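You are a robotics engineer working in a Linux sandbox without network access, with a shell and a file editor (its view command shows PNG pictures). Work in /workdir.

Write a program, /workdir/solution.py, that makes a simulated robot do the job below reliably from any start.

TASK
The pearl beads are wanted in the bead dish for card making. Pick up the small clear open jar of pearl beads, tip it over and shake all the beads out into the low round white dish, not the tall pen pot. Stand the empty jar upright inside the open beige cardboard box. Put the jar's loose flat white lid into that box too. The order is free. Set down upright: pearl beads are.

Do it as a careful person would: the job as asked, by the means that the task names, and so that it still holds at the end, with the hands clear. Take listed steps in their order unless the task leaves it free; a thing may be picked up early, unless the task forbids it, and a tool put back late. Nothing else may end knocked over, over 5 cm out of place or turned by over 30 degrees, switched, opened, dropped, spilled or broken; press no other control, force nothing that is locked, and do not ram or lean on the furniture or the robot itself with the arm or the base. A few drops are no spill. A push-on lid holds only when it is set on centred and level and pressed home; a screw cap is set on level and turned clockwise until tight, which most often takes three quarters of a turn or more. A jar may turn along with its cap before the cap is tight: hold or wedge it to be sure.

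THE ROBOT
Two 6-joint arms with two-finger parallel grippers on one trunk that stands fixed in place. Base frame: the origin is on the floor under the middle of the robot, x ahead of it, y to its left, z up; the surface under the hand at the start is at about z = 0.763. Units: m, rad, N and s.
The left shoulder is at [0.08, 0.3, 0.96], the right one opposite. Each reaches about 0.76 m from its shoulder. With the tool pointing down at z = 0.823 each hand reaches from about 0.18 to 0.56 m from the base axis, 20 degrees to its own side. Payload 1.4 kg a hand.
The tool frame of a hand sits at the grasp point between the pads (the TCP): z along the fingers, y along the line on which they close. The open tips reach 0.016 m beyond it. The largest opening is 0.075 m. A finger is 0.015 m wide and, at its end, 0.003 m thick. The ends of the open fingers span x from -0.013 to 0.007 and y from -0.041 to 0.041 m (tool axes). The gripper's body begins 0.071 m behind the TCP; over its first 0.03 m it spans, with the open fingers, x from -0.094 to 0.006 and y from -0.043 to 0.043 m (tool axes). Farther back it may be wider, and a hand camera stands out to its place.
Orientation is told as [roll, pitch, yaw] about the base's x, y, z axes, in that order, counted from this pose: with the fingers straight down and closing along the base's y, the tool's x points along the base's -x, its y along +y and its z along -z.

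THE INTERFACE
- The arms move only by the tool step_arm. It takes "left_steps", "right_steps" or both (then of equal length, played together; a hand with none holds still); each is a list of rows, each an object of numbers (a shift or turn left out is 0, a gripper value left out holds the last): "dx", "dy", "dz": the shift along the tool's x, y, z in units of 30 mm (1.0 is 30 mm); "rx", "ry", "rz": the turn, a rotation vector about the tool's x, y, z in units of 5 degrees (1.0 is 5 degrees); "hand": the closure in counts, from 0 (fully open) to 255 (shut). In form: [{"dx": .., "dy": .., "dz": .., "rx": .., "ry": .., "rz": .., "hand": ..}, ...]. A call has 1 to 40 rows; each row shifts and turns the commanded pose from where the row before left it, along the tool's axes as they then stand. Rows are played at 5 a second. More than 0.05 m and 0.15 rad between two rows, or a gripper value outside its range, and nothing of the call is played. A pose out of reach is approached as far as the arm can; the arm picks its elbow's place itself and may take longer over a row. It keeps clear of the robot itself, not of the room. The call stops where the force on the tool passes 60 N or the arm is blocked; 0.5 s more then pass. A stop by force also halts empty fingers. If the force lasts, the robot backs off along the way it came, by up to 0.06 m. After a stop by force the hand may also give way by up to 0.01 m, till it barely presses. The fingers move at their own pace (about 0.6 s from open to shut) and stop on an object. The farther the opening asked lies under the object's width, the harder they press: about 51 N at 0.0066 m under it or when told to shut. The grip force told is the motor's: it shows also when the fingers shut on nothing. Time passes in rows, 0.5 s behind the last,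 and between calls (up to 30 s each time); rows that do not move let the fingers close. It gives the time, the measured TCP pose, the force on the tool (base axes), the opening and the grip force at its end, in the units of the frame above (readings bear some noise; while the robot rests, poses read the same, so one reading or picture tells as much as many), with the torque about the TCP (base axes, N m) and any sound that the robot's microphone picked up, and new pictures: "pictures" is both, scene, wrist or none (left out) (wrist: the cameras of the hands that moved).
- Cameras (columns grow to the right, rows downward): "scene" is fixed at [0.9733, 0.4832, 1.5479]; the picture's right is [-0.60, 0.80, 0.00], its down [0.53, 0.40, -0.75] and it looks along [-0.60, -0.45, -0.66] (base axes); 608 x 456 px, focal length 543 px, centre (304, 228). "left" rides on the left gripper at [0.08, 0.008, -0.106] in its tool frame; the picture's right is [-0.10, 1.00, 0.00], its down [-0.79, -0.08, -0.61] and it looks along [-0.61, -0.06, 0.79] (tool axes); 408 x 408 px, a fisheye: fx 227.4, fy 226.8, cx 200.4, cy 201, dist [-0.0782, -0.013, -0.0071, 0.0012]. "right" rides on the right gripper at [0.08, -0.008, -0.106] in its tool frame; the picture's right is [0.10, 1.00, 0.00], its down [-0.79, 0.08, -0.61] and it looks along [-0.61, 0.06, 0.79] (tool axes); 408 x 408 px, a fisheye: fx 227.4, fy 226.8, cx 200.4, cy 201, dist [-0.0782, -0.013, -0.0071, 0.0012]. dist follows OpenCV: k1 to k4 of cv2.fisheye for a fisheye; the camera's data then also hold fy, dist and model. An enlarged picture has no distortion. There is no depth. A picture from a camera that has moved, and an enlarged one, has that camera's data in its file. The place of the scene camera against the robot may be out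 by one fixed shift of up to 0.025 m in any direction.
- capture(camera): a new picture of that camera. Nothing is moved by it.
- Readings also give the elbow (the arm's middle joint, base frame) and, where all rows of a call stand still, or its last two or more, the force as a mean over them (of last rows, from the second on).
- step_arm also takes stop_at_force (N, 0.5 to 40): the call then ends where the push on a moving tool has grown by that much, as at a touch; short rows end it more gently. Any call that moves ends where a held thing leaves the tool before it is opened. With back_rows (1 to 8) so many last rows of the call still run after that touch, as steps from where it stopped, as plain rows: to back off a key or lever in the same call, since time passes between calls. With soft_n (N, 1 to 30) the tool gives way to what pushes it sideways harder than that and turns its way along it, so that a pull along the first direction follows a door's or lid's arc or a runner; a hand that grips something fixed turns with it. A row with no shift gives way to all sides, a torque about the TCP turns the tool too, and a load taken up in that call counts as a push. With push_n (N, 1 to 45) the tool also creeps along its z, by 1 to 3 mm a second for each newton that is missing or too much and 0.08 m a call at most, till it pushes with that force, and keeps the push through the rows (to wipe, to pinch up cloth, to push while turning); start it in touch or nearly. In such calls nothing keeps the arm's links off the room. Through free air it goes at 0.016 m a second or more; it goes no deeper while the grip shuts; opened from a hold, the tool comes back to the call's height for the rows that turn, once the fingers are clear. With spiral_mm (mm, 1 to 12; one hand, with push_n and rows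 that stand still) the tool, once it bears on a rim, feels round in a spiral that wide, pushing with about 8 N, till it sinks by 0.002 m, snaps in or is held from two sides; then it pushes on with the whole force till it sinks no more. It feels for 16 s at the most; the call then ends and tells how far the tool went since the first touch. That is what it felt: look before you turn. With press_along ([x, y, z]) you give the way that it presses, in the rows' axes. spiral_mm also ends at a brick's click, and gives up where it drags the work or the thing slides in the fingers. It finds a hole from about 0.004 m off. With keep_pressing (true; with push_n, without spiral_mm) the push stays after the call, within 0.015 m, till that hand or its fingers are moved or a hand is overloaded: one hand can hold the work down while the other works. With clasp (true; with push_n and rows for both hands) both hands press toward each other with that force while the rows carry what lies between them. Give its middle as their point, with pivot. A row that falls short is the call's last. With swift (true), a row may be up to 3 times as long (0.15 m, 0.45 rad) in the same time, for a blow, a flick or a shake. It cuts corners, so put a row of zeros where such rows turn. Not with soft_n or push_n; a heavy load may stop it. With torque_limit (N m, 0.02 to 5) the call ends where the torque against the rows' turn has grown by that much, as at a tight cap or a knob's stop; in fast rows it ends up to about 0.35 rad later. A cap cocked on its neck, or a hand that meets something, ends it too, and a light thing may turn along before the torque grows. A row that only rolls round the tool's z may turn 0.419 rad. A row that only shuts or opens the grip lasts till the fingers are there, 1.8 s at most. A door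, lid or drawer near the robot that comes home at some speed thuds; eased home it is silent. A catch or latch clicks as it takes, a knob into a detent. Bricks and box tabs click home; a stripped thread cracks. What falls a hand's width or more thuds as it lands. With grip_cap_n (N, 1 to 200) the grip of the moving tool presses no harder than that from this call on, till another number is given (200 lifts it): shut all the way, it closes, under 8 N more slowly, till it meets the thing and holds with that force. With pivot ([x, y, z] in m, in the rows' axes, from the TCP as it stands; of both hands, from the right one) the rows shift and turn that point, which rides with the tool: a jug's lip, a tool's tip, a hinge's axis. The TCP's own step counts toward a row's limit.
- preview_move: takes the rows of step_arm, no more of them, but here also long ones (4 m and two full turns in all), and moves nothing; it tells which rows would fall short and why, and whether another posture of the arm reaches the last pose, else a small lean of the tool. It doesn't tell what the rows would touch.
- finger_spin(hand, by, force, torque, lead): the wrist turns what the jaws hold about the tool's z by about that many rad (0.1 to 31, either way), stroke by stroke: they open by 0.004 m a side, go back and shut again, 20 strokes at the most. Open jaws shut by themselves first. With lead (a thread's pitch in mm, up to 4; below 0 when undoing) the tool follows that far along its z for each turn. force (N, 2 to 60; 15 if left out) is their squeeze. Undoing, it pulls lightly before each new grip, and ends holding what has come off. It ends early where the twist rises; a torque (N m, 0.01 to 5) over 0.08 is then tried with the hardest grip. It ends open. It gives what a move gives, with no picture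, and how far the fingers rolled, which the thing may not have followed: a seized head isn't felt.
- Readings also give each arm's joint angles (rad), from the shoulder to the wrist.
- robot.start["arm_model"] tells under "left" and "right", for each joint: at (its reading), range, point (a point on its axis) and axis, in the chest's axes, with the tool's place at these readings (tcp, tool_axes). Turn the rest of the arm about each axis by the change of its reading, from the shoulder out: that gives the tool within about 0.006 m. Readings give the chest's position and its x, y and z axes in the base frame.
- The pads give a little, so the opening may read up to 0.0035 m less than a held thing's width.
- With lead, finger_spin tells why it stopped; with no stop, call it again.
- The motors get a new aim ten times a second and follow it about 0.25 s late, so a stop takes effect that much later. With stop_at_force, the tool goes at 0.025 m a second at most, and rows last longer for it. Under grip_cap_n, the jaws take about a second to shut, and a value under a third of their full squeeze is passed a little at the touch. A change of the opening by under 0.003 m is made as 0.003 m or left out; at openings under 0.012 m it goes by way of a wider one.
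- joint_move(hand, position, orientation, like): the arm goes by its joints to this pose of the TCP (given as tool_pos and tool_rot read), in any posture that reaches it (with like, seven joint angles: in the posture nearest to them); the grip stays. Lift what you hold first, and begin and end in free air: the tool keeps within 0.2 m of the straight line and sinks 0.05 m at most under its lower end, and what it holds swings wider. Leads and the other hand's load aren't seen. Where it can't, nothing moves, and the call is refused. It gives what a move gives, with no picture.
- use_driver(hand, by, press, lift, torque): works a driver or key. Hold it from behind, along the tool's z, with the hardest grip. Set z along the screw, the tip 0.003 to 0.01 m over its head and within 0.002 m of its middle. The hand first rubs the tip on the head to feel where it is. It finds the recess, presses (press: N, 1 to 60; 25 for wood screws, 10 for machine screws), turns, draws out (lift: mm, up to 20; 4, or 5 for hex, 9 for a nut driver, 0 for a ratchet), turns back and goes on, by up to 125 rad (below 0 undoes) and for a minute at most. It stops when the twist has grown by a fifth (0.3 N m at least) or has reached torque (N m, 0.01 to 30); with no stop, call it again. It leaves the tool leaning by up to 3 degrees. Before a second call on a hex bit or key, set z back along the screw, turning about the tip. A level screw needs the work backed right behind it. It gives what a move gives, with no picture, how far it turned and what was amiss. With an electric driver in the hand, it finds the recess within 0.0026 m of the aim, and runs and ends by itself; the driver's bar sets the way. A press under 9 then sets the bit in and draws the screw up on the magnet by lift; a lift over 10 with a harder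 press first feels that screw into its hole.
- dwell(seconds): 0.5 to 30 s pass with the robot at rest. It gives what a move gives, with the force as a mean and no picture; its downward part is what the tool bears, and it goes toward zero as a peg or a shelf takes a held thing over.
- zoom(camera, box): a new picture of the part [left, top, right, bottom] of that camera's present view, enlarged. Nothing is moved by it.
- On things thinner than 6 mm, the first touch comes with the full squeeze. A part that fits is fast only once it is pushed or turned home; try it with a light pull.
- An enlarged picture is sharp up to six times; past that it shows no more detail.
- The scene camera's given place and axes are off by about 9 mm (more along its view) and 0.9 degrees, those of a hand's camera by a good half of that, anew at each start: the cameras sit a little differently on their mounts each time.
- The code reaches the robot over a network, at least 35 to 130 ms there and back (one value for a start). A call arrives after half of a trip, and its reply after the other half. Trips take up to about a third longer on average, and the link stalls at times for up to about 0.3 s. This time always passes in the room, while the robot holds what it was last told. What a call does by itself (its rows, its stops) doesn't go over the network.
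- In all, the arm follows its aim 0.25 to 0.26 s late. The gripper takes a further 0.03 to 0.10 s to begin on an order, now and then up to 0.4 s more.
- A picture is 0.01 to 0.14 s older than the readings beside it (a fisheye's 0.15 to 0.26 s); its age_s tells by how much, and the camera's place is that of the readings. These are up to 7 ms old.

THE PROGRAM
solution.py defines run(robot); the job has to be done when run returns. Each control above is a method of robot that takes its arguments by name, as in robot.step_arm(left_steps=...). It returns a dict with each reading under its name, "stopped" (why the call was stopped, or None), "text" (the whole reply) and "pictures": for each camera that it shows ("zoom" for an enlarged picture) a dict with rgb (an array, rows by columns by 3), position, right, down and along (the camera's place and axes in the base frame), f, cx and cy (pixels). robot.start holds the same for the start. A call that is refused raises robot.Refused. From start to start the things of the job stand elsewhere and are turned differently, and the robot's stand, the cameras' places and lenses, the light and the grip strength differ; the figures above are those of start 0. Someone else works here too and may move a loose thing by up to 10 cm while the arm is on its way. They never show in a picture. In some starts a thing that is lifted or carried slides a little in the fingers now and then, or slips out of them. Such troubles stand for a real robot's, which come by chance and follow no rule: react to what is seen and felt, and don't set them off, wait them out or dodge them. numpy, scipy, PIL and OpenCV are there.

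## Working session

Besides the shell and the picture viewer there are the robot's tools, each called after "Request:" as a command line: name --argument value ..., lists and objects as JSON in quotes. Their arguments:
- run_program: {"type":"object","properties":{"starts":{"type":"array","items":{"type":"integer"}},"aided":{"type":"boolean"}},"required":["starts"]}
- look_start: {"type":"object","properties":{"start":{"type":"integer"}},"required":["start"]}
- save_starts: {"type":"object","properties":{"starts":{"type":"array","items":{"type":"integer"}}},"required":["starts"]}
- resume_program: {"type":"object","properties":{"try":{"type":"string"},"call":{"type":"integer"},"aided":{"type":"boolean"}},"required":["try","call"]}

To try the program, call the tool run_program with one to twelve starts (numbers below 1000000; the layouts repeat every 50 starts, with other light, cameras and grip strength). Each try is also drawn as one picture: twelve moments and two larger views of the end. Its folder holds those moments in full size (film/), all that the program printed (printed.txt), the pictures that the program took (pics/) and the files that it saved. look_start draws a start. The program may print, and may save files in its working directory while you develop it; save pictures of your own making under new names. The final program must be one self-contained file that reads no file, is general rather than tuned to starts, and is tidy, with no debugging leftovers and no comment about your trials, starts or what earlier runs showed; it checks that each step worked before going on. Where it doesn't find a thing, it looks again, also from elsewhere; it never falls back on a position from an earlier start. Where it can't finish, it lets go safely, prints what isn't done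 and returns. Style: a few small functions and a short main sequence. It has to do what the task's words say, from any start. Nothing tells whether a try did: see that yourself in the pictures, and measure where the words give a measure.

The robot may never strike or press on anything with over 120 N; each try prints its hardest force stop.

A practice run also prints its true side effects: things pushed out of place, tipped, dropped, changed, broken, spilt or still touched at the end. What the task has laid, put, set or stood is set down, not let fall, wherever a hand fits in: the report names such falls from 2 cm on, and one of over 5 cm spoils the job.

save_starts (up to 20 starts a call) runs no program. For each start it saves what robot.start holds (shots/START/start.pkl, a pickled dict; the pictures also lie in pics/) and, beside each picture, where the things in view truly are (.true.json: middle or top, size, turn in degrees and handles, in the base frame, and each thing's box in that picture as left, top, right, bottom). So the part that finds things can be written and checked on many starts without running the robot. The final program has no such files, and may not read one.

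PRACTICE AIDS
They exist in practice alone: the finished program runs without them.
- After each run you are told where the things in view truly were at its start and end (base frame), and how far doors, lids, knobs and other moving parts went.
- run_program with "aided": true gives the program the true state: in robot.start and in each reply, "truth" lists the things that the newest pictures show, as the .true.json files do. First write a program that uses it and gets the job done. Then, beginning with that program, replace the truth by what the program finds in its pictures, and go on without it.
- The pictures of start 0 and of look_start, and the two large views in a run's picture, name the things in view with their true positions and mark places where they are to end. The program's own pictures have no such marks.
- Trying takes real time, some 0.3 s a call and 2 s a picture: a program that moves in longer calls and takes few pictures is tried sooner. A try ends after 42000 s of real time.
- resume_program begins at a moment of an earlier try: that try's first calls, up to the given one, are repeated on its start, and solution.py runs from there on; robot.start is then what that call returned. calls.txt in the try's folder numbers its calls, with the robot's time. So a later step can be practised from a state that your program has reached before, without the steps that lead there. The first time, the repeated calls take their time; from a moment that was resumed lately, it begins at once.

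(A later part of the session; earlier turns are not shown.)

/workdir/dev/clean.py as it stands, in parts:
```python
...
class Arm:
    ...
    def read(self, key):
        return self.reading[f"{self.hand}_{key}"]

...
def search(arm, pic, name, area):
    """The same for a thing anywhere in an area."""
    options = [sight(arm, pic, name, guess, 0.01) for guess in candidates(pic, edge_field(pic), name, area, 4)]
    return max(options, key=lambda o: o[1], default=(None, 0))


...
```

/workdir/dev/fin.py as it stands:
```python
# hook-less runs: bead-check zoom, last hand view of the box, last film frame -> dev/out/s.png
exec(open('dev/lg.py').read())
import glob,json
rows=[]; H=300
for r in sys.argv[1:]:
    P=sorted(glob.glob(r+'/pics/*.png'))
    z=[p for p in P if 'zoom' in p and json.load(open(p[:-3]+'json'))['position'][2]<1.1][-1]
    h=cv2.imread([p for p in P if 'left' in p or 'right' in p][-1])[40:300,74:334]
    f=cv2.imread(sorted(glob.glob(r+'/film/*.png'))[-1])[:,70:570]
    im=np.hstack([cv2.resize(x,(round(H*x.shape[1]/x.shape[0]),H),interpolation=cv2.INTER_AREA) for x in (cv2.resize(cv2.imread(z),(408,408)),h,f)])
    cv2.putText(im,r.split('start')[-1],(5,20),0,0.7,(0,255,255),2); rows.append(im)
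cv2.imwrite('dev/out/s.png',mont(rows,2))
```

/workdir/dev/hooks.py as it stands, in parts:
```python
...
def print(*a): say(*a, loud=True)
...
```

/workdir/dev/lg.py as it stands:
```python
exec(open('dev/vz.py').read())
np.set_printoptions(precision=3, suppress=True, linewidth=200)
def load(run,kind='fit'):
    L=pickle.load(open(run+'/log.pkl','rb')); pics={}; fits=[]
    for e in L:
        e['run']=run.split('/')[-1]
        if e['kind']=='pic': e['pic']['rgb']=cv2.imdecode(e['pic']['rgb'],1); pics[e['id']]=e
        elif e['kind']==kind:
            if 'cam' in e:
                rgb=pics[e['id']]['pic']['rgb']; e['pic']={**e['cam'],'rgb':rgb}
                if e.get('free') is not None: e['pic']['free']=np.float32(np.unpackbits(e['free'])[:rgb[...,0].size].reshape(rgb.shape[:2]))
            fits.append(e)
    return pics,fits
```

Request:
run_program --starts '[368,369,370,371,372,373,374,376,379,382,387,389]'

```text
start 368: the program ran to its end; ended at 244 s after 155 calls; force stops 0; side effects: none; picture: runs/037_start368/film.png
truly, at the start (base frame, m): pearl beads jar middle [0.613, 0.014, 0.801], turned -116.0 degrees; bead dish middle [0.391, 0.296, 0.791], turned -22.0 degrees; card box top [0.527, -0.283, 0.77], turned -61.0 degrees; jar lid middle [0.449, 0.088, 0.774], turned -91.0 degrees; card box middle [0.527, -0.283, 0.798], turned -61.0 degrees; cover of the winter card middle [0.739, 0.264, 0.772], turned to -0.0 degrees (shut 0.0, open 170.0); paper sheet middle [0.676, 0.54, 0.77], its own corners [[0.657, 0.668, 0.768], [0.552, 0.575, 0.768], [0.695, 0.413, 0.771], [0.8, 0.506, 0.771]], 100% lying open; paper sheet middle [0.679, 0.545, 0.77], its own corners [[0.657, 0.672, 0.769], [0.554, 0.577, 0.769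], [0.701, 0.418, 0.772], [0.803, 0.513, 0.772]], 100% lying open; press cover plate middle [0.786, -0.405, 0.811], turned to 0.0 degrees (shut 0.0, open 108.0); craft mat middle [0.792, 0.284, 0.77], turned -91.0 degrees; press bed middle [0.788, -0.404, 0.803], slid to 0.0 (shut 0.0, open 0.25); gift tag middle [0.79, 0.419, 0.78], turned -77.0 degrees; gift tag middle [0.766, 0.108, 0.778], turned -124.0 degrees
truly, at the end (base frame, m): pearl beads jar middle [0.487, -0.311, 0.805], turned -136.0 degrees; bead dish middle [0.391, 0.296, 0.791], turned -22.0 degrees; card box top [0.527, -0.284, 0.77], turned -61.0 degrees; jar lid middle [0.561, -0.288, 0.778], turned 176.0 degrees; card box middle [0.527, -0.284, 0.798], turned -61.0 degrees
truly, parts that move: cover of the winter card turns from 0 (shut) to 170 (open) degrees: -0 at the start, -0 to -0 on the way, -0 at the end; press cover plate turns from 0 (shut) to 108 (open) degrees: 0 at the start, 0 to 0 on the way, 0 at the end; press bed slides from 0 (shut) to 250 (open) mm: 0 at the start, 0 to 0 on the way, 0 at the end; press crank turns from 0 (shut) to 1800 (open) degrees: 0 at the start, 0 to 0 on the way, 0 at the end; press roller turns from 0 (shut) to 360 (open) degrees: -0 at the start, -0 to -0 on the way, -0 at the end; roller bearings slides from 0 (shut) to 3 (open) mm: -0 at the start, -0 to -0 on the way, -0 at the end

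start 369: the program ran to its end; ended at 259 s after 157 calls; force stops 0; side effects: none; picture: runs/037_start369/film.png
truly, at the start (base frame, m): pearl beads jar middle [0.6, 0.01, 0.782], turned -178.0 degrees; bead dish middle [0.369, 0.277, 0.772], turned -86.0 degrees; card box top [0.464, -0.179, 0.75], turned 172.0 degrees; jar lid middle [0.421, 0.171, 0.755], turned -85.0 degrees; card box middle [0.464, -0.179, 0.779], turned 172.0 degrees; cover of the winter card middle [0.692, 0.375, 0.753], turned to -0.0 degrees (shut 0.0, open 170.0); gift tag middle [0.734, 0.222, 0.759], turned -119.0 degrees; craft mat middle [0.742, 0.4, 0.751], turned -85.0 degrees; press cover plate middle [0.805, -0.286, 0.792], turned to 0.0 degrees (shut 0.0, open 108.0); paper sheet middle [0.601, 0.644, 0.751], its own corners [[0.569, 0.768, 0.749], [0.475, 0.666, 0.749], [0.633, 0.519, 0.752], [0.728, 0.622, 0.752]], 100% lying open; gift tag middle [0.727, 0.535, 0.761], turned -71.0 degrees; press bed middle [0.808, -0.285, 0.784], slid to 0.0 (shut 0.0, open 0.25); paper sheet middle [0.604, 0.648, 0.751], its own corners [[0.569, 0.772, 0.75], [0.477, 0.668, 0.75], [0.638, 0.525, 0.753], [0.731, 0.629, 0.753]], 100% lying open; gift tag middle [0.812, 0.257, 0.76], turned -126.0 degrees
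truly, at the end (base frame, m): pearl beads jar middle [0.447, -0.243, 0.786], turned -140.0 degrees; bead dish middle [0.369, 0.277, 0.772], turned -86.0 degrees; card box top [0.464, -0.18, 0.75], turned 172.0 degrees; jar lid middle [0.48, -0.154, 0.759], turned -130.0 degrees; card box middle [0.464, -0.18, 0.779], turned 172.0 degrees
truly, parts that move: cover of the winter card turns from 0 (shut) to 170 (open) degrees: -0 at the start, -0 to -0 on the way, -0 at the end; press cover plate turns from 0 (shut) to 108 (open) degrees: 0 at the start, 0 to 0 on the way, 0 at the end; press bed slides from 0 (shut) to 250 (open) mm: 0 at the start, 0 to 0 on the way, 0 at the end; press crank turns from 0 (shut) to 1800 (open) degrees: 0 at the start, 0 to 0 on the way, 0 at the end; roller bearings slides from 0 (shut) to 3 (open) mm: -0 at the start, -0 to -0 on the way, -0 at the end; press roller turns from 0 (shut) to 360 (open) degrees: -0 at the start, -0 to -0 on the way, -0 at the end; floating hinge of the press cover slides from 0 (shut) to 1 (open) mm: -0.3 at the start, -0.3 to -0.3 on the way, -0.3 at the end

start 370: the program ran to its end; ended at 255 s after 158 calls; force stops 0; side effects: none; picture: runs/037_start370/film.png
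truly, at the start (base frame, m): pearl beads jar middle [0.551, 0.049, 0.796], turned -111.0 degrees; bead dish middle [0.307, 0.203, 0.786], turned -68.0 degrees; card box top [0.415, -0.198, 0.765], turned 168.0 degrees; jar lid middle [0.41, 0.084, 0.769], turned -89.0 degrees; card box middle [0.415, -0.198, 0.793], turned 168.0 degrees; cover of the winter card middle [0.694, 0.27, 0.767], turned to -0.0 degrees (shut 0.0, open 170.0); paper sheet middle [0.621, 0.544, 0.765], its own corners [[0.598, 0.67, 0.763], [0.496, 0.574, 0.763], [0.645, 0.417, 0.766], [0.746, 0.513, 0.766]], 100% lying open; paper sheet middle [0.624, 0.548, 0.765], its own corners [[0.598, 0.674, 0.764], [0.499, 0.576, 0.764], [0.65, 0.422, 0.767], [0.75, 0.521, 0.767]], 100% lying open; craft mat middle [0.746, 0.291, 0.765], turned -89.0 degrees; gift tag middle [0.74, 0.426, 0.775], turned -75.0 degrees; press cover plate middle [0.763, -0.398, 0.806], turned to 0.0 degrees (shut 0.0, open 108.0); gift tag middle [0.726, 0.114, 0.773], turned -123.0 degrees; press bed middle [0.766, -0.397, 0.798], slid to 0.0 (shut 0.0, open 0.25); gift tag middle [0.816, 0.358, 0.773], turned -69.0 degrees
truly, at the end (base frame, m): pearl beads jar middle [0.405, -0.254, 0.8], turned -98.0 degrees; bead dish middle [0.307, 0.203, 0.786], turned -68.0 degrees; card box top [0.417, -0.198, 0.765], turned 168.0 degrees; jar lid middle [0.435, -0.174, 0.773], turned -130.0 degrees; card box middle [0.417, -0.198, 0.793], turned 168.0 degrees; paper sheet middle [0.621, 0.544, 0.765], its own corners [[0.598, 0.67, 0.763], [0.496, 0.574, 0.763], [0.645, 0.417, 0.766], [0.746, 0.513, 0.766]], 100% lying open; paper sheet middle [0.624, 0.548, 0.765], its own corners [[0.598, 0.674, 0.764], [0.499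, 0.576, 0.764], [0.65, 0.422, 0.767], [0.75, 0.521, 0.767]], 100% lying open
truly, parts that move: cover of the winter card turns from 0 (shut) to 170 (open) degrees: -0 at the start, -0 to -0 on the way, -0 at the end; press cover plate turns from 0 (shut) to 108 (open) degrees: 0 at the start, 0 to 0 on the way, 0 at the end; press bed slides from 0 (shut) to 250 (open) mm: 0 at the start, 0 to 0 on the way, 0 at the end

start 371: the program ran to its end; ended at 247 s after 160 calls; force stops 0; side effects: none; picture: runs/037_start371/film.png
truly, at the start (base frame, m): pearl beads jar middle [0.459, 0.022, 0.792], turned -109.0 degrees; bead dish middle [0.348, 0.241, 0.782], turned 137.0 degrees; card box top [0.391, -0.168, 0.761], turned -131.0 degrees; jar lid middle [0.433, 0.102, 0.765], turned -93.0 degrees; card box middle [0.391, -0.168, 0.789], turned -131.0 degrees; cover of the winter card middle [0.73, 0.265, 0.763], turned to -0.0 degrees (shut 0.0, open 170.0); press cover plate middle [0.747, -0.406, 0.802], turned to 0.0 degrees (shut 0.0, open 108.0); press bed middle [0.749, -0.405, 0.794], slid to 0.0 (shut 0.0, open 0.25); paper sheet middle [0.679, 0.544, 0.761], its own corners [[0.666, 0.672, 0.76], [0.557, 0.584, 0.76], [0.693, 0.416, 0.763], [0.801, 0.504, 0.763]], 100% lying open; paper sheet middle [0.682, 0.548, 0.761], its own corners [[0.666, 0.676, 0.76], [0.559, 0.586, 0.76], [0.699, 0.421, 0.763], [0.805, 0.511, 0.763]], 100% lying open; craft mat middle [0.784, 0.282, 0.761], turned -93.0 degrees; gift tag middle [0.75, 0.108, 0.769], turned -127.0 degrees; gift tag middle [0.788, 0.418, 0.772], turned -80.0 degrees
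truly, at the end (base frame, m): pearl beads jar middle [0.358, -0.134, 0.796], turned -133.0 degrees; bead dish middle [0.348, 0.241, 0.782], turned 137.0 degrees; card box top [0.394, -0.167, 0.761], turned -131.0 degrees; jar lid middle [0.414, -0.191, 0.769], turned -159.0 degrees; card box middle [0.394, -0.167, 0.789], turned -131.0 degrees
truly, parts that move: cover of the winter card turns from 0 (shut) to 170 (open) degrees: -0 at the start, -0 to -0 on the way, -0 at the end; press cover plate turns from 0 (shut) to 108 (open) degrees: 0 at the start, 0 to 0 on the way, 0 at the end; press bed slides from 0 (shut) to 250 (open) mm: 0 at the start, 0 to 0 on the way, 0 at the end

start 372: the program ran to its end; ended at 259 s after 157 calls; force stops 0; side effects: none; picture: runs/037_start372/film.png
truly, at the start (base frame, m): pearl beads jar middle [0.671, 0.116, 0.783], turned 177.0 degrees; bead dish middle [0.446, 0.322, 0.773], turned 144.0 degrees; card box top [0.539, -0.102, 0.751], turned 146.0 degrees; jar lid middle [0.48, 0.181, 0.756], turned -85.0 degrees; card box middle [0.539, -0.102, 0.78], turned 146.0 degrees; cover of the winter card middle [0.75, 0.385, 0.753], turned to -0.0 degrees (shut 0.0, open 170.0); gift tag middle [0.793, 0.231, 0.759], turned -119.0 degrees; craft mat middle [0.801, 0.409, 0.751], turned -85.0 degrees
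truly, at the end (base frame, m): pearl beads jar middle [0.516, -0.149, 0.787], turned -155.0 degrees; bead dish middle [0.446, 0.322, 0.773], turned 144.0 degrees; card box top [0.542, -0.104, 0.751], turned 145.0 degrees; jar lid middle [0.578, -0.1, 0.76], turned -107.0 degrees; card box middle [0.542, -0.104, 0.78], turned 145.0 degrees
truly, parts that move: cover of the winter card turns from 0 (shut) to 170 (open) degrees: -0 at the start, -0 to -0 on the way, -0 at the end; press cover plate turns from 0 (shut) to 108 (open) degrees: 0 at the start, 0 to 0 on the way, 0 at the end; press bed slides from 0 (shut) to 250 (open) mm: 0 at the start, 0 to 0 on the way, 0 at the end; press crank turns from 0 (shut) to 1800 (open) degrees: 0 at the start, 0 to 0 on the way, 0 at the end; floating hinge of the press cover slides from 0 (shut) to 1 (open) mm: -0.3 at the start, -0.3 to -0.3 on the way, -0.3 at the end

start 373: the program ran to its end; ended at 319 s after 204 calls; force stops 0; side effects: none; picture: runs/037_start373/film.png
truly, at the start (base frame, m): pearl beads jar middle [0.64, 0.075, 0.791], turned -44.0 degrees; bead dish middle [0.526, 0.316, 0.781], turned 66.0 degrees; card box top [0.594, -0.162, 0.76], turned 123.0 degrees; jar lid middle [0.509, 0.111, 0.764], turned -92.0 degrees; card box middle [0.594, -0.162, 0.788], turned 123.0 degrees; cover of the winter card middle [0.803, 0.281, 0.762], turned to -0.0 degrees (shut 0.0, open 170.0)
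truly, at the end (base frame, m): pearl beads jar middle [0.558, -0.192, 0.795], turned -53.0 degrees; bead dish middle [0.526, 0.316, 0.781], turned 66.0 degrees; card box top [0.597, -0.161, 0.76], turned 123.0 degrees; jar lid middle [0.628, -0.17, 0.768], turned -165.0 degrees; card box middle [0.597, -0.161, 0.788], turned 123.0 degrees
truly, parts that move: cover of the winter card turns from 0 (shut) to 170 (open) degrees: -0 at the start, -0 to -0 on the way, -0 at the end; press cover plate turns from 0 (shut) to 108 (open) degrees: 0 at the start, 0 to 0 on the way, 0 at the end; press bed slides from 0 (shut) to 250 (open) mm: 0 at the start, 0 to 0 on the way, 0 at the end; press crank turns from 0 (shut) to 1800 (open) degrees: 0 at the start, 0 to 0 on the way, 0 at the end; press roller turns from 0 (shut) to 360 (open) degrees: -0 at the start, -0 to -0 on the way, -0 at the end; roller bearings slides from 0 (shut) to 3 (open) mm: -0 at the start, -0 to -0 on the way, -0 at the end
Trouble: the jar slipped
Trouble: the jar is not where it was

start 374: the program ran to its end; ended at 365 s after 223 calls; force stops 0; side effects: none; picture: runs/037_start374/film.png
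truly, at the start (base frame, m): pearl beads jar middle [0.454, -0.005, 0.787], turned -36.0 degrees; bead dish middle [0.531, 0.373, 0.777], turned -25.0 degrees; card box top [0.661, -0.126, 0.756], turned -99.0 degrees; jar lid middle [0.437, 0.122, 0.76], turned -85.0 degrees; card box middle [0.661, -0.126, 0.784], turned -99.0 degrees; cover of the winter card middle [0.707, 0.328, 0.758], turned to -0.0 degrees (shut 0.0, open 170.0); craft mat middle [0.757, 0.353, 0.756], turned -85.0 degrees; gift tag middle [0.75, 0.175, 0.764], turned -118.0 degrees; paper sheet middle [0.614, 0.596, 0.756], its own corners [[0.582, 0.72, 0.755], [0.487, 0.617, 0.755], [0.647, 0.472, 0.758], [0.741, 0.575, 0.758]], 100% lying open; paper sheet middle [0.617, 0.601, 0.756], its own corners [[0.581, 0.724, 0.755], [0.489, 0.619, 0.755], [0.652, 0.477, 0.758], [0.744, 0.582, 0.758]], 100% lying open; gift tag middle [0.741, 0.488, 0.767], turned -71.0 degrees; press cover plate middle [0.824, -0.333, 0.797], turned to 0.0 degrees (shut 0.0, open 108.0); press bed middle [0.827, -0.331, 0.789], slid to 0.0 (shut 0.0, open 0.25)
truly, at the end (base frame, m): pearl beads jar middle [0.682, -0.12, 0.791], turned -20.0 degrees; bead dish middle [0.531, 0.373, 0.777], turned -25.0 degrees; card box top [0.66, -0.126, 0.756], turned -98.0 degrees; jar lid middle [0.6, -0.12, 0.764], turned -139.0 degrees; card box middle [0.66, -0.126, 0.784], turned -98.0 degrees
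truly, parts that move: cover of the winter card turns from 0 (shut) to 170 (open) degrees: -0 at the start, -0 to -0 on the way, -0 at the end; press cover plate turns from 0 (shut) to 108 (open) degrees: 0 at the start, 0 to 0 on the way, 0 at the end; press bed slides from 0 (shut) to 250 (open) mm: 0 at the start, 0 to 0 on the way, 0 at the end; press crank turns from 0 (shut) to 1800 (open) degrees: 0 at the start, 0 to 0 on the way, 0 at the end; roller bearings slides from 0 (shut) to 3 (open) mm: -0 at the start, -0 to -0 on the way, -0 at the end; press roller turns from 0 (shut) to 360 (open) degrees: -0 at the start, -0 to -0 on the way, -0 at the end; floating hinge of the press cover slides from 0 (shut) to 1 (open) mm: -0.3 at the start, -0.3 to -0.3 on the way, -0.3 at the end
Trouble: the jar stands elsewhere
Trouble: the arm can't follow this pour
Trouble: the jar stands elsewhere

start 376: the program ran to its end; ended at 255 s after 160 calls; force stops 0; side effects: none; picture: runs/037_start376/film.png
truly, at the start (base frame, m): pearl beads jar middle [0.568, 0.025, 0.782], turned 91.0 degrees; bead dish middle [0.564, 0.35, 0.772], turned -90.0 degrees; card box top [0.681, -0.157, 0.75], turned -59.0 degrees; jar lid middle [0.499, 0.102, 0.755], turned -94.0 degrees; card box middle [0.681, -0.157, 0.779], turned -59.0 degrees; cover of the winter card middle [0.799, 0.261, 0.753], turned to -0.0 degrees (shut 0.0, open 170.0); press cover plate middle [0.806, -0.41, 0.791], turned to 0.0 degrees (shut 0.0, open 108.0); press bed middle [0.809, -0.409, 0.784], slid to 0.0 (shut 0.0, open 0.25); paper sheet middle [0.752, 0.541, 0.751], its own corners [[0.74, 0.669, 0.749], [0.63, 0.582, 0.749], [0.764, 0.413, 0.752], [0.874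, 0.499, 0.752]], 100% lying open
truly, at the end (base frame, m): pearl beads jar middle [0.722, -0.158, 0.786], turned 31.0 degrees; bead dish middle [0.564, 0.35, 0.772], turned -90.0 degrees; card box top [0.683, -0.159, 0.75], turned -58.0 degrees; jar lid middle [0.651, -0.187, 0.759], turned -114.0 degrees; card box middle [0.683, -0.159, 0.779], turned -58.0 degrees
truly, parts that move: cover of the winter card turns from 0 (shut) to 170 (open) degrees: -0 at the start, -0 to -0 on the way, -0 at the end; press cover plate turns from 0 (shut) to 108 (open) degrees: 0 at the start, 0 to 0 on the way, 0 at the end; press bed slides from 0 (shut) to 250 (open) mm: 0 at the start, 0 to 0 on the way, 0 at the end; press crank turns from 0 (shut) to 1800 (open) degrees: 0 at the start, 0 to 0 on the way, 0 at the end; press roller turns from 0 (shut) to 360 (open) degrees: -0 at the start, -0 to -0 on the way, -0 at the end; roller bearings slides from 0 (shut) to 3 (open) mm: -0 at the start, -0 to -0 on the way, -0 at the end; floating hinge of the press cover slides from 0 (shut) to 1 (open) mm: -0.3 at the start, -0.3 to -0.3 on the way, -0.3 at the end

start 379: the program ran to its end; ended at 261 s after 163 calls; force stops 0; side effects: none; picture: runs/037_start379/film.png
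truly, at the start (base frame, m): pearl beads jar middle [0.624, 0.174, 0.783], turned 80.0 degrees; bead dish middle [0.424, 0.276, 0.773], turned -61.0 degrees; card box top [0.55, -0.158, 0.752], turned 43.0 degrees; jar lid middle [0.472, 0.158, 0.756], turned -88.0 degrees; card box middle [0.55, -0.158, 0.78], turned 43.0 degrees; cover of the winter card middle [0.752, 0.351, 0.754], turned to -0.0 degrees (shut 0.0, open 170.0); gift tag middle [0.787, 0.195, 0.76], turned -121.0 degrees; craft mat middle [0.803, 0.373, 0.752], turned -88.0 degrees; paper sheet middle [0.673, 0.623, 0.752], its own corners [[0.647, 0.748, 0.75], [0.548, 0.65, 0.75], [0.699, 0.497, 0.753], [0.799, 0.595, 0.753]], 100% lying open; press cover plate middle [0.835, -0.316, 0.793], turned to 0.0 degrees (shut 0.0, open 108.0); paper sheet middle [0.676, 0.627, 0.752], its own corners [[0.647, 0.752, 0.751], [0.55, 0.652, 0.751], [0.705, 0.502, 0.754], [0.802, 0.602, 0.754]], 100% lying open
truly, at the end (base frame, m): pearl beads jar middle [0.509, -0.124, 0.787], turned -18.0 degrees; bead dish middle [0.424, 0.276, 0.773], turned -61.0 degrees; card box top [0.55, -0.158, 0.752], turned 43.0 degrees; jar lid middle [0.59, -0.165, 0.76], turned -109.0 degrees; card box middle [0.55, -0.158, 0.78], turned 43.0 degrees
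truly, parts that move: cover of the winter card turns from 0 (shut) to 170 (open) degrees: -0 at the start, -0 to -0 on the way, -0 at the end; press cover plate turns from 0 (shut) to 108 (open) degrees: 0 at the start, 0 to 0 on the way, 0 at the end; press bed slides from 0 (shut) to 250 (open) mm: 0 at the start, 0 to 0 on the way, 0 at the end; press crank turns from 0 (shut) to 1800 (open) degrees: 0 at the start, 0 to 0 on the way, 0 at the end; roller bearings slides from 0 (shut) to 3 (open) mm: -0 at the start, -0 to -0 on the way, -0 at the end; press roller turns from 0 (shut) to 360 (open) degrees: -0 at the start, -0 to -0 on the way, -0 at the end

start 382: the program ran to its end; ended at 279 s after 183 calls; force stops 0; side effects: none; picture: runs/037_start382/film.png
truly, at the start (base frame, m): pearl beads jar middle [0.61, -0.029, 0.791], turned 56.0 degrees; bead dish middle [0.628, 0.2, 0.781], turned -120.0 degrees; card box top [0.708, -0.186, 0.76], turned 90.0 degrees; jar lid middle [0.513, 0.088, 0.764], turned -94.0 degrees; card box middle [0.708, -0.186, 0.788], turned 90.0 degrees; cover of the winter card middle [0.812, 0.247, 0.762], turned to -0.0 degrees (shut 0.0, open 170.0); press cover plate middle [0.82, -0.424, 0.801], turned to 0.0 degrees (shut 0.0, open 108.0)
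truly, at the end (base frame, m): pearl beads jar middle [0.744, -0.195, 0.795], turned 19.0 degrees; bead dish middle [0.628, 0.2, 0.781], turned -120.0 degrees; card box top [0.718, -0.186, 0.76], turned 90.0 degrees; jar lid middle [0.669, -0.184, 0.768], turned -135.0 degrees; card box middle [0.718, -0.186, 0.788], turned 90.0 degrees
truly, parts that move: cover of the winter card turns from 0 (shut) to 170 (open) degrees: -0 at the start, -0 to -0 on the way, -0 at the end; press cover plate turns from 0 (shut) to 108 (open) degrees: 0 at the start, 0 to 0 on the way, 0 at the end; press bed slides from 0 (shut) to 250 (open) mm: 0 at the start, 0 to 0 on the way, 0 at the end; press crank turns from 0 (shut) to 1800 (open) degrees: 0 at the start, 0 to 0 on the way, 0 at the end; roller bearings slides from 0 (shut) to 3 (open) mm: -0 at the start, -0 to -0 on the way, -0 at the end; press roller turns from 0 (shut) to 360 (open) degrees: -0 at the start, -0 to -0 on the way, -0 at the end; floating hinge of the press cover slides from 0 (shut) to 1 (open) mm: -0.3 at the start, -0.3 to -0.3 on the way, -0.3 at the end
Trouble: the lid stands elsewhere

start 387: the program ran to its end; ended at 270 s after 176 calls; force stops 0; side effects: none; picture: runs/037_start387/film.png
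truly, at the start (base frame, m): pearl beads jar middle [0.424, 0.011, 0.801], turned 23.0 degrees; bead dish middle [0.513, 0.264, 0.791], turned -49.0 degrees; card box top [0.635, -0.052, 0.77], turned -86.0 degrees; jar lid middle [0.408, 0.187, 0.774], turned -83.0 degrees; card box middle [0.635, -0.052, 0.798], turned -86.0 degrees; cover of the winter card middle [0.672, 0.399, 0.772], turned to -0.0 degrees (shut 0.0, open 170.0); gift tag middle [0.719, 0.247, 0.778], turned -117.0 degrees; craft mat middle [0.722, 0.425, 0.77], turned -83.0 degrees; gift tag middle [0.703, 0.559, 0.78], turned -70.0 degrees; press cover plate middle [0.804, -0.259, 0.811], turned to 0.0 degrees (shut 0.0, open 108.0); gift tag middle [0.796, 0.284, 0.779], turned -124.0 degrees; press bed middle [0.806, -0.258, 0.803], slid to 0.0 (shut 0.0, open 0.25); paper sheet middle [0.575, 0.665, 0.77], its own corners [[0.539, 0.788, 0.768], [0.447, 0.683, 0.768], [0.61, 0.541, 0.771], [0.702, 0.646, 0.771]], 100% lying open; paper sheet middle [0.577, 0.67, 0.77], its own corners [[0.539, 0.792, 0.769], [0.449, 0.685, 0.769], [0.615, 0.547, 0.772], [0.704, 0.654, 0.772]], 100% lying open; gift tag middle [0.815, 0.352, 0.784], turned -119.0 degrees; gift tag middle [0.786, 0.498, 0.778], turned -63.0 degrees
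truly, at the end (base frame, m): pearl beads jar middle [0.674, -0.044, 0.805], turned 56.0 degrees; bead dish middle [0.513, 0.264, 0.791], turned -49.0 degrees; card box top [0.633, -0.053, 0.77], turned -86.0 degrees; jar lid middle [0.583, -0.055, 0.778], turned -137.0 degrees; card box middle [0.633, -0.053, 0.798], turned -86.0 degrees; paper sheet middle [0.575, 0.665, 0.77], its own corners [[0.539, 0.788, 0.768], [0.447, 0.683, 0.768], [0.61, 0.541, 0.771], [0.702, 0.646, 0.771]], 100% lying open
truly, parts that move: cover of the winter card turns from 0 (shut) to 170 (open) degrees: -0 at the start, -0 to -0 on the way, -0 at the end; press cover plate turns from 0 (shut) to 108 (open) degrees: 0 at the start, 0 to 0 on the way, 0 at the end; press bed slides from 0 (shut) to 250 (open) mm: 0 at the start, 0 to 0 on the way, 0 at the end; press crank turns from 0 (shut) to 1800 (open) degrees: 0 at the start, 0 to 0 on the way, 0 at the end; press roller turns from 0 (shut) to 360 (open) degrees: -0 at the start, -0 to -0 on the way, -0 at the end; floating hinge of the press cover slides from 0 (shut) to 1 (open) mm: -0.3 at the start, -0.3 to -0.3 on the way, -0.3 at the end; roller bearings slides from 0 (shut) to 3 (open) mm: -0 at the start, -0 to -0 on the way, -0 at the end
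Trouble: the lid stands elsewhere

start 389: the program ran to its end; ended at 345 s after 217 calls; force stops 0; side effects: none; picture: runs/037_start389/film.png
truly, at the start (base frame, m): pearl beads jar middle [0.674, -0.06, 0.787], turned 21.0 degrees; bead dish middle [0.579, 0.155, 0.777], turned -101.0 degrees; card box top [0.42, -0.217, 0.756], turned -169.0 degrees; jar lid middle [0.465, 0.064, 0.76], turned -96.0 degrees; card box middle [0.42, -0.217, 0.784], turned -169.0 degrees; press cover plate middle [0.75, -0.46, 0.797], turned to 0.0 degrees (shut 0.0, open 108.0); press bed middle [0.752, -0.459, 0.789], slid to 0.0 (shut 0.0, open 0.25); cover of the winter card middle [0.77, 0.211, 0.758], turned to -0.0 degrees (shut 0.0, open 170.0); paper sheet middle [0.735, 0.492, 0.756], its own corners [[0.729, 0.62, 0.755], [0.615, 0.538, 0.755], [0.741, 0.363, 0.758], [0.855, 0.445, 0.758]], 100% lying open; paper sheet middle [0.738, 0.496, 0.756], its own corners [[0.729, 0.624, 0.755], [0.618, 0.54, 0.755], [0.748, 0.368, 0.758], [0.859, 0.452, 0.758]], 100% lying open
truly, at the end (base frame, m): pearl beads jar middle [0.404, -0.164, 0.791], turned 103.0 degrees; bead dish middle [0.579, 0.155, 0.777], turned -101.0 degrees; card box top [0.42, -0.217, 0.756], turned -169.0 degrees; jar lid middle [0.428, -0.239, 0.764], turned -140.0 degrees; card box middle [0.42, -0.217, 0.784], turned -169.0 degrees
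truly, parts that move: press cover plate turns from 0 (shut) to 108 (open) degrees: 0 at the start, 0 to 0 on the way, 0 at the end; press bed slides from 0 (shut) to 250 (open) mm: 0 at the start, 0 to 0 on the way, 0 at the end; cover of the winter card turns from 0 (shut) to 170 (open) degrees: -0 at the start, -0 to -0 on the way, -0 at the end; press crank turns from 0 (shut) to 1800 (open) degrees: 0 at the start, 0 to 0 on the way, 0 at the end
Trouble: the jar slipped
```

```bash
cd /workdir && cp dev/clean.py dev/clean_037.py && python dev/fin.py runs/037_*
```

```text
(no output)
```

View /workdir/dev/out/s.png

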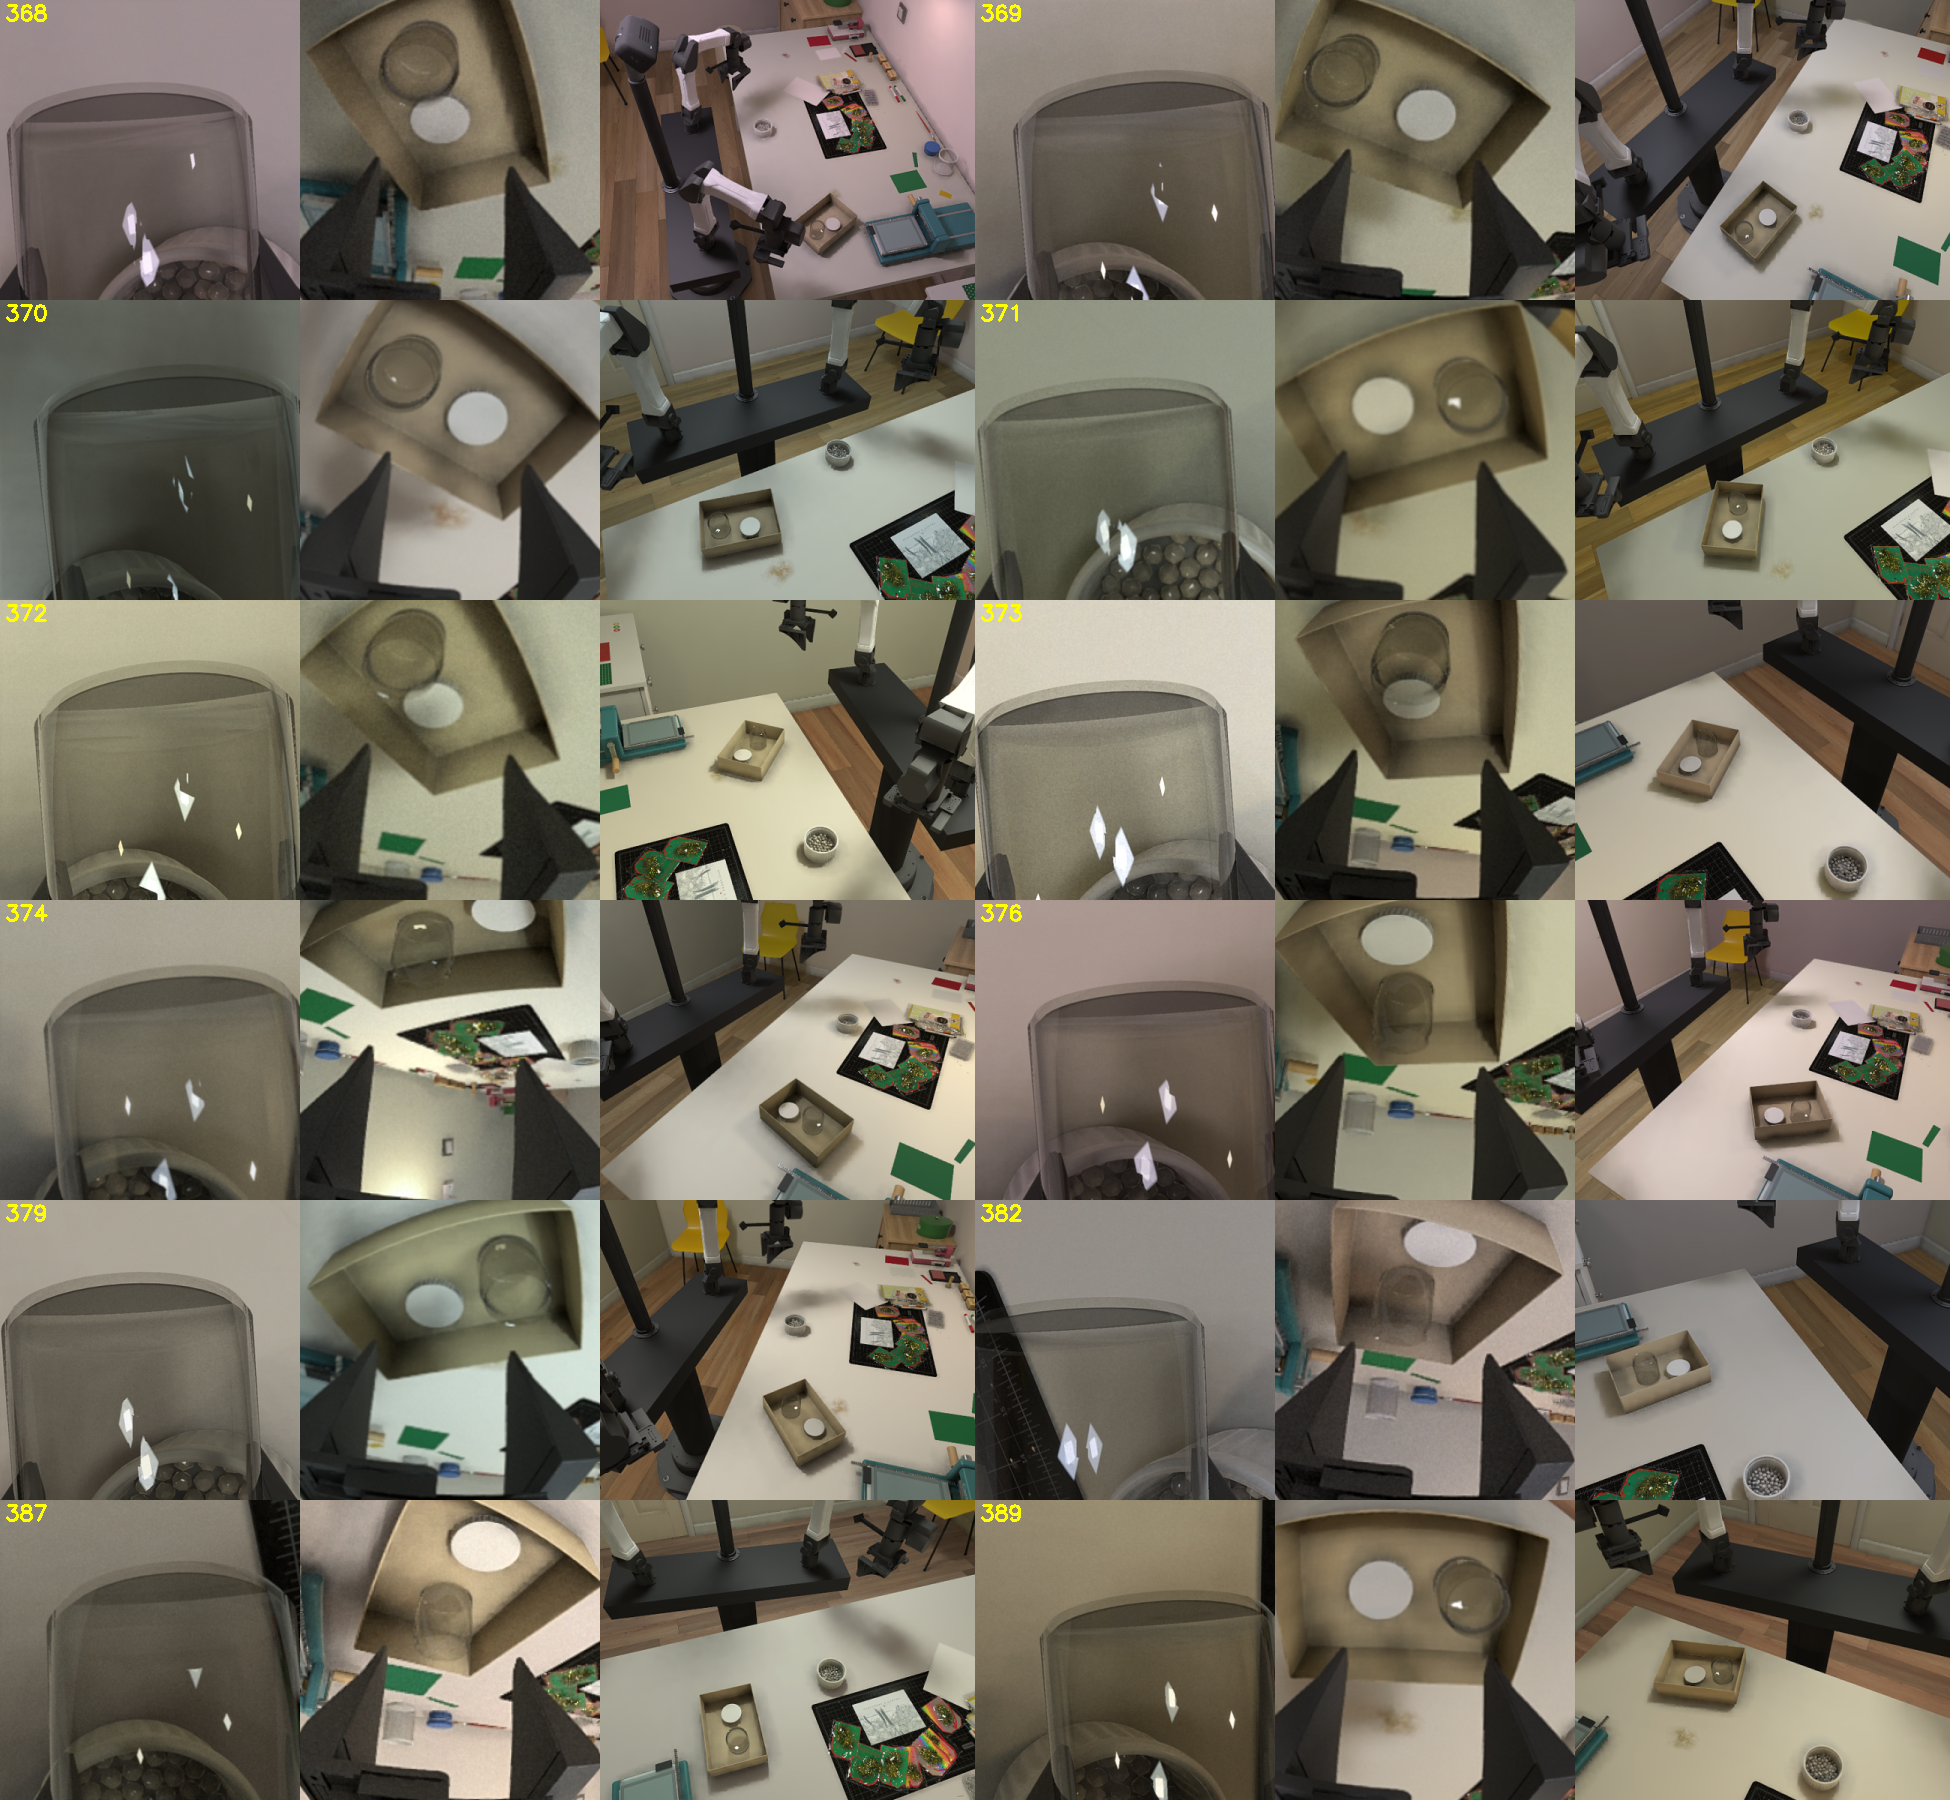

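```bash
cd /workdir && cmp solution.py dev/clean.py && python - <<'EOF'
import ast,re,collections
src=open('solution.py').read(); t=ast.parse(src)
loads=collections.Counter([n.id for n in ast.walk(t) if isinstance(n,ast.Name) and isinstance(n.ctx,ast.Load)]+[n.attr for n in ast.walk(t) if isinstance(n,ast.Attribute) and isinstance(n.ctx,ast.Load)])
defs=[n.name for n in ast.walk(t) if isinstance(n,(ast.FunctionDef,ast.ClassDef))]+[x.id for n in t.body if isinstance(n,ast.Assign) for g in n.targets for x in ast.walk(g) if isinstance(x,ast.Name)]
print('unused',[d for d in defs if not loads[d]])
for f in ast.walk(t):
    if isinstance(f,ast.FunctionDef):
        st={n.id for n in ast.walk(f) if isinstance(n,ast.Name) and isinstance(n.ctx,ast.Store)}|{a.arg for a in f.args.args}
        ld={n.id for n in ast.walk(f) if isinstance(n,ast.Name) and isinstance(n.ctx,ast.Load)}
        if st-ld-{'_'}: print(f.name,st-ld-{'_'})
print('longest functions',sorted([(f.end_lineno-f.lineno+1,f.name) for f in ast.walk(t) if isinstance(f,ast.FunctionDef)])[-5:])
print('long lines',[(i+1,len(l)) for i,l in enumerate(src.split('\n')) if len(l)>128])
print([l.strip() for l in src.split('\n') if re.search(r'open\(|pickle|truth|imwrite|imread|sleep|print\(|trial|debug|\bstarts?\b',l)])
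EOF
```

```text
unused ['run', '__init__', '__init__', '__init__']
longest functions [(22, 'candidates'), (24, 'survey'), (26, 'check_places'), (29, 'look_around'), (40, 'pick')]
long lines [(76, 133), (428, 130), (518, 131), (694, 137)]
['self.robot, self.hand, self.reading = robot, hand, robot.start', 'print("Trouble:", trouble)', 'print("Not done: emptying the jar into the dish")', 'print(f"Not done: putting the {name} into the box")']
```

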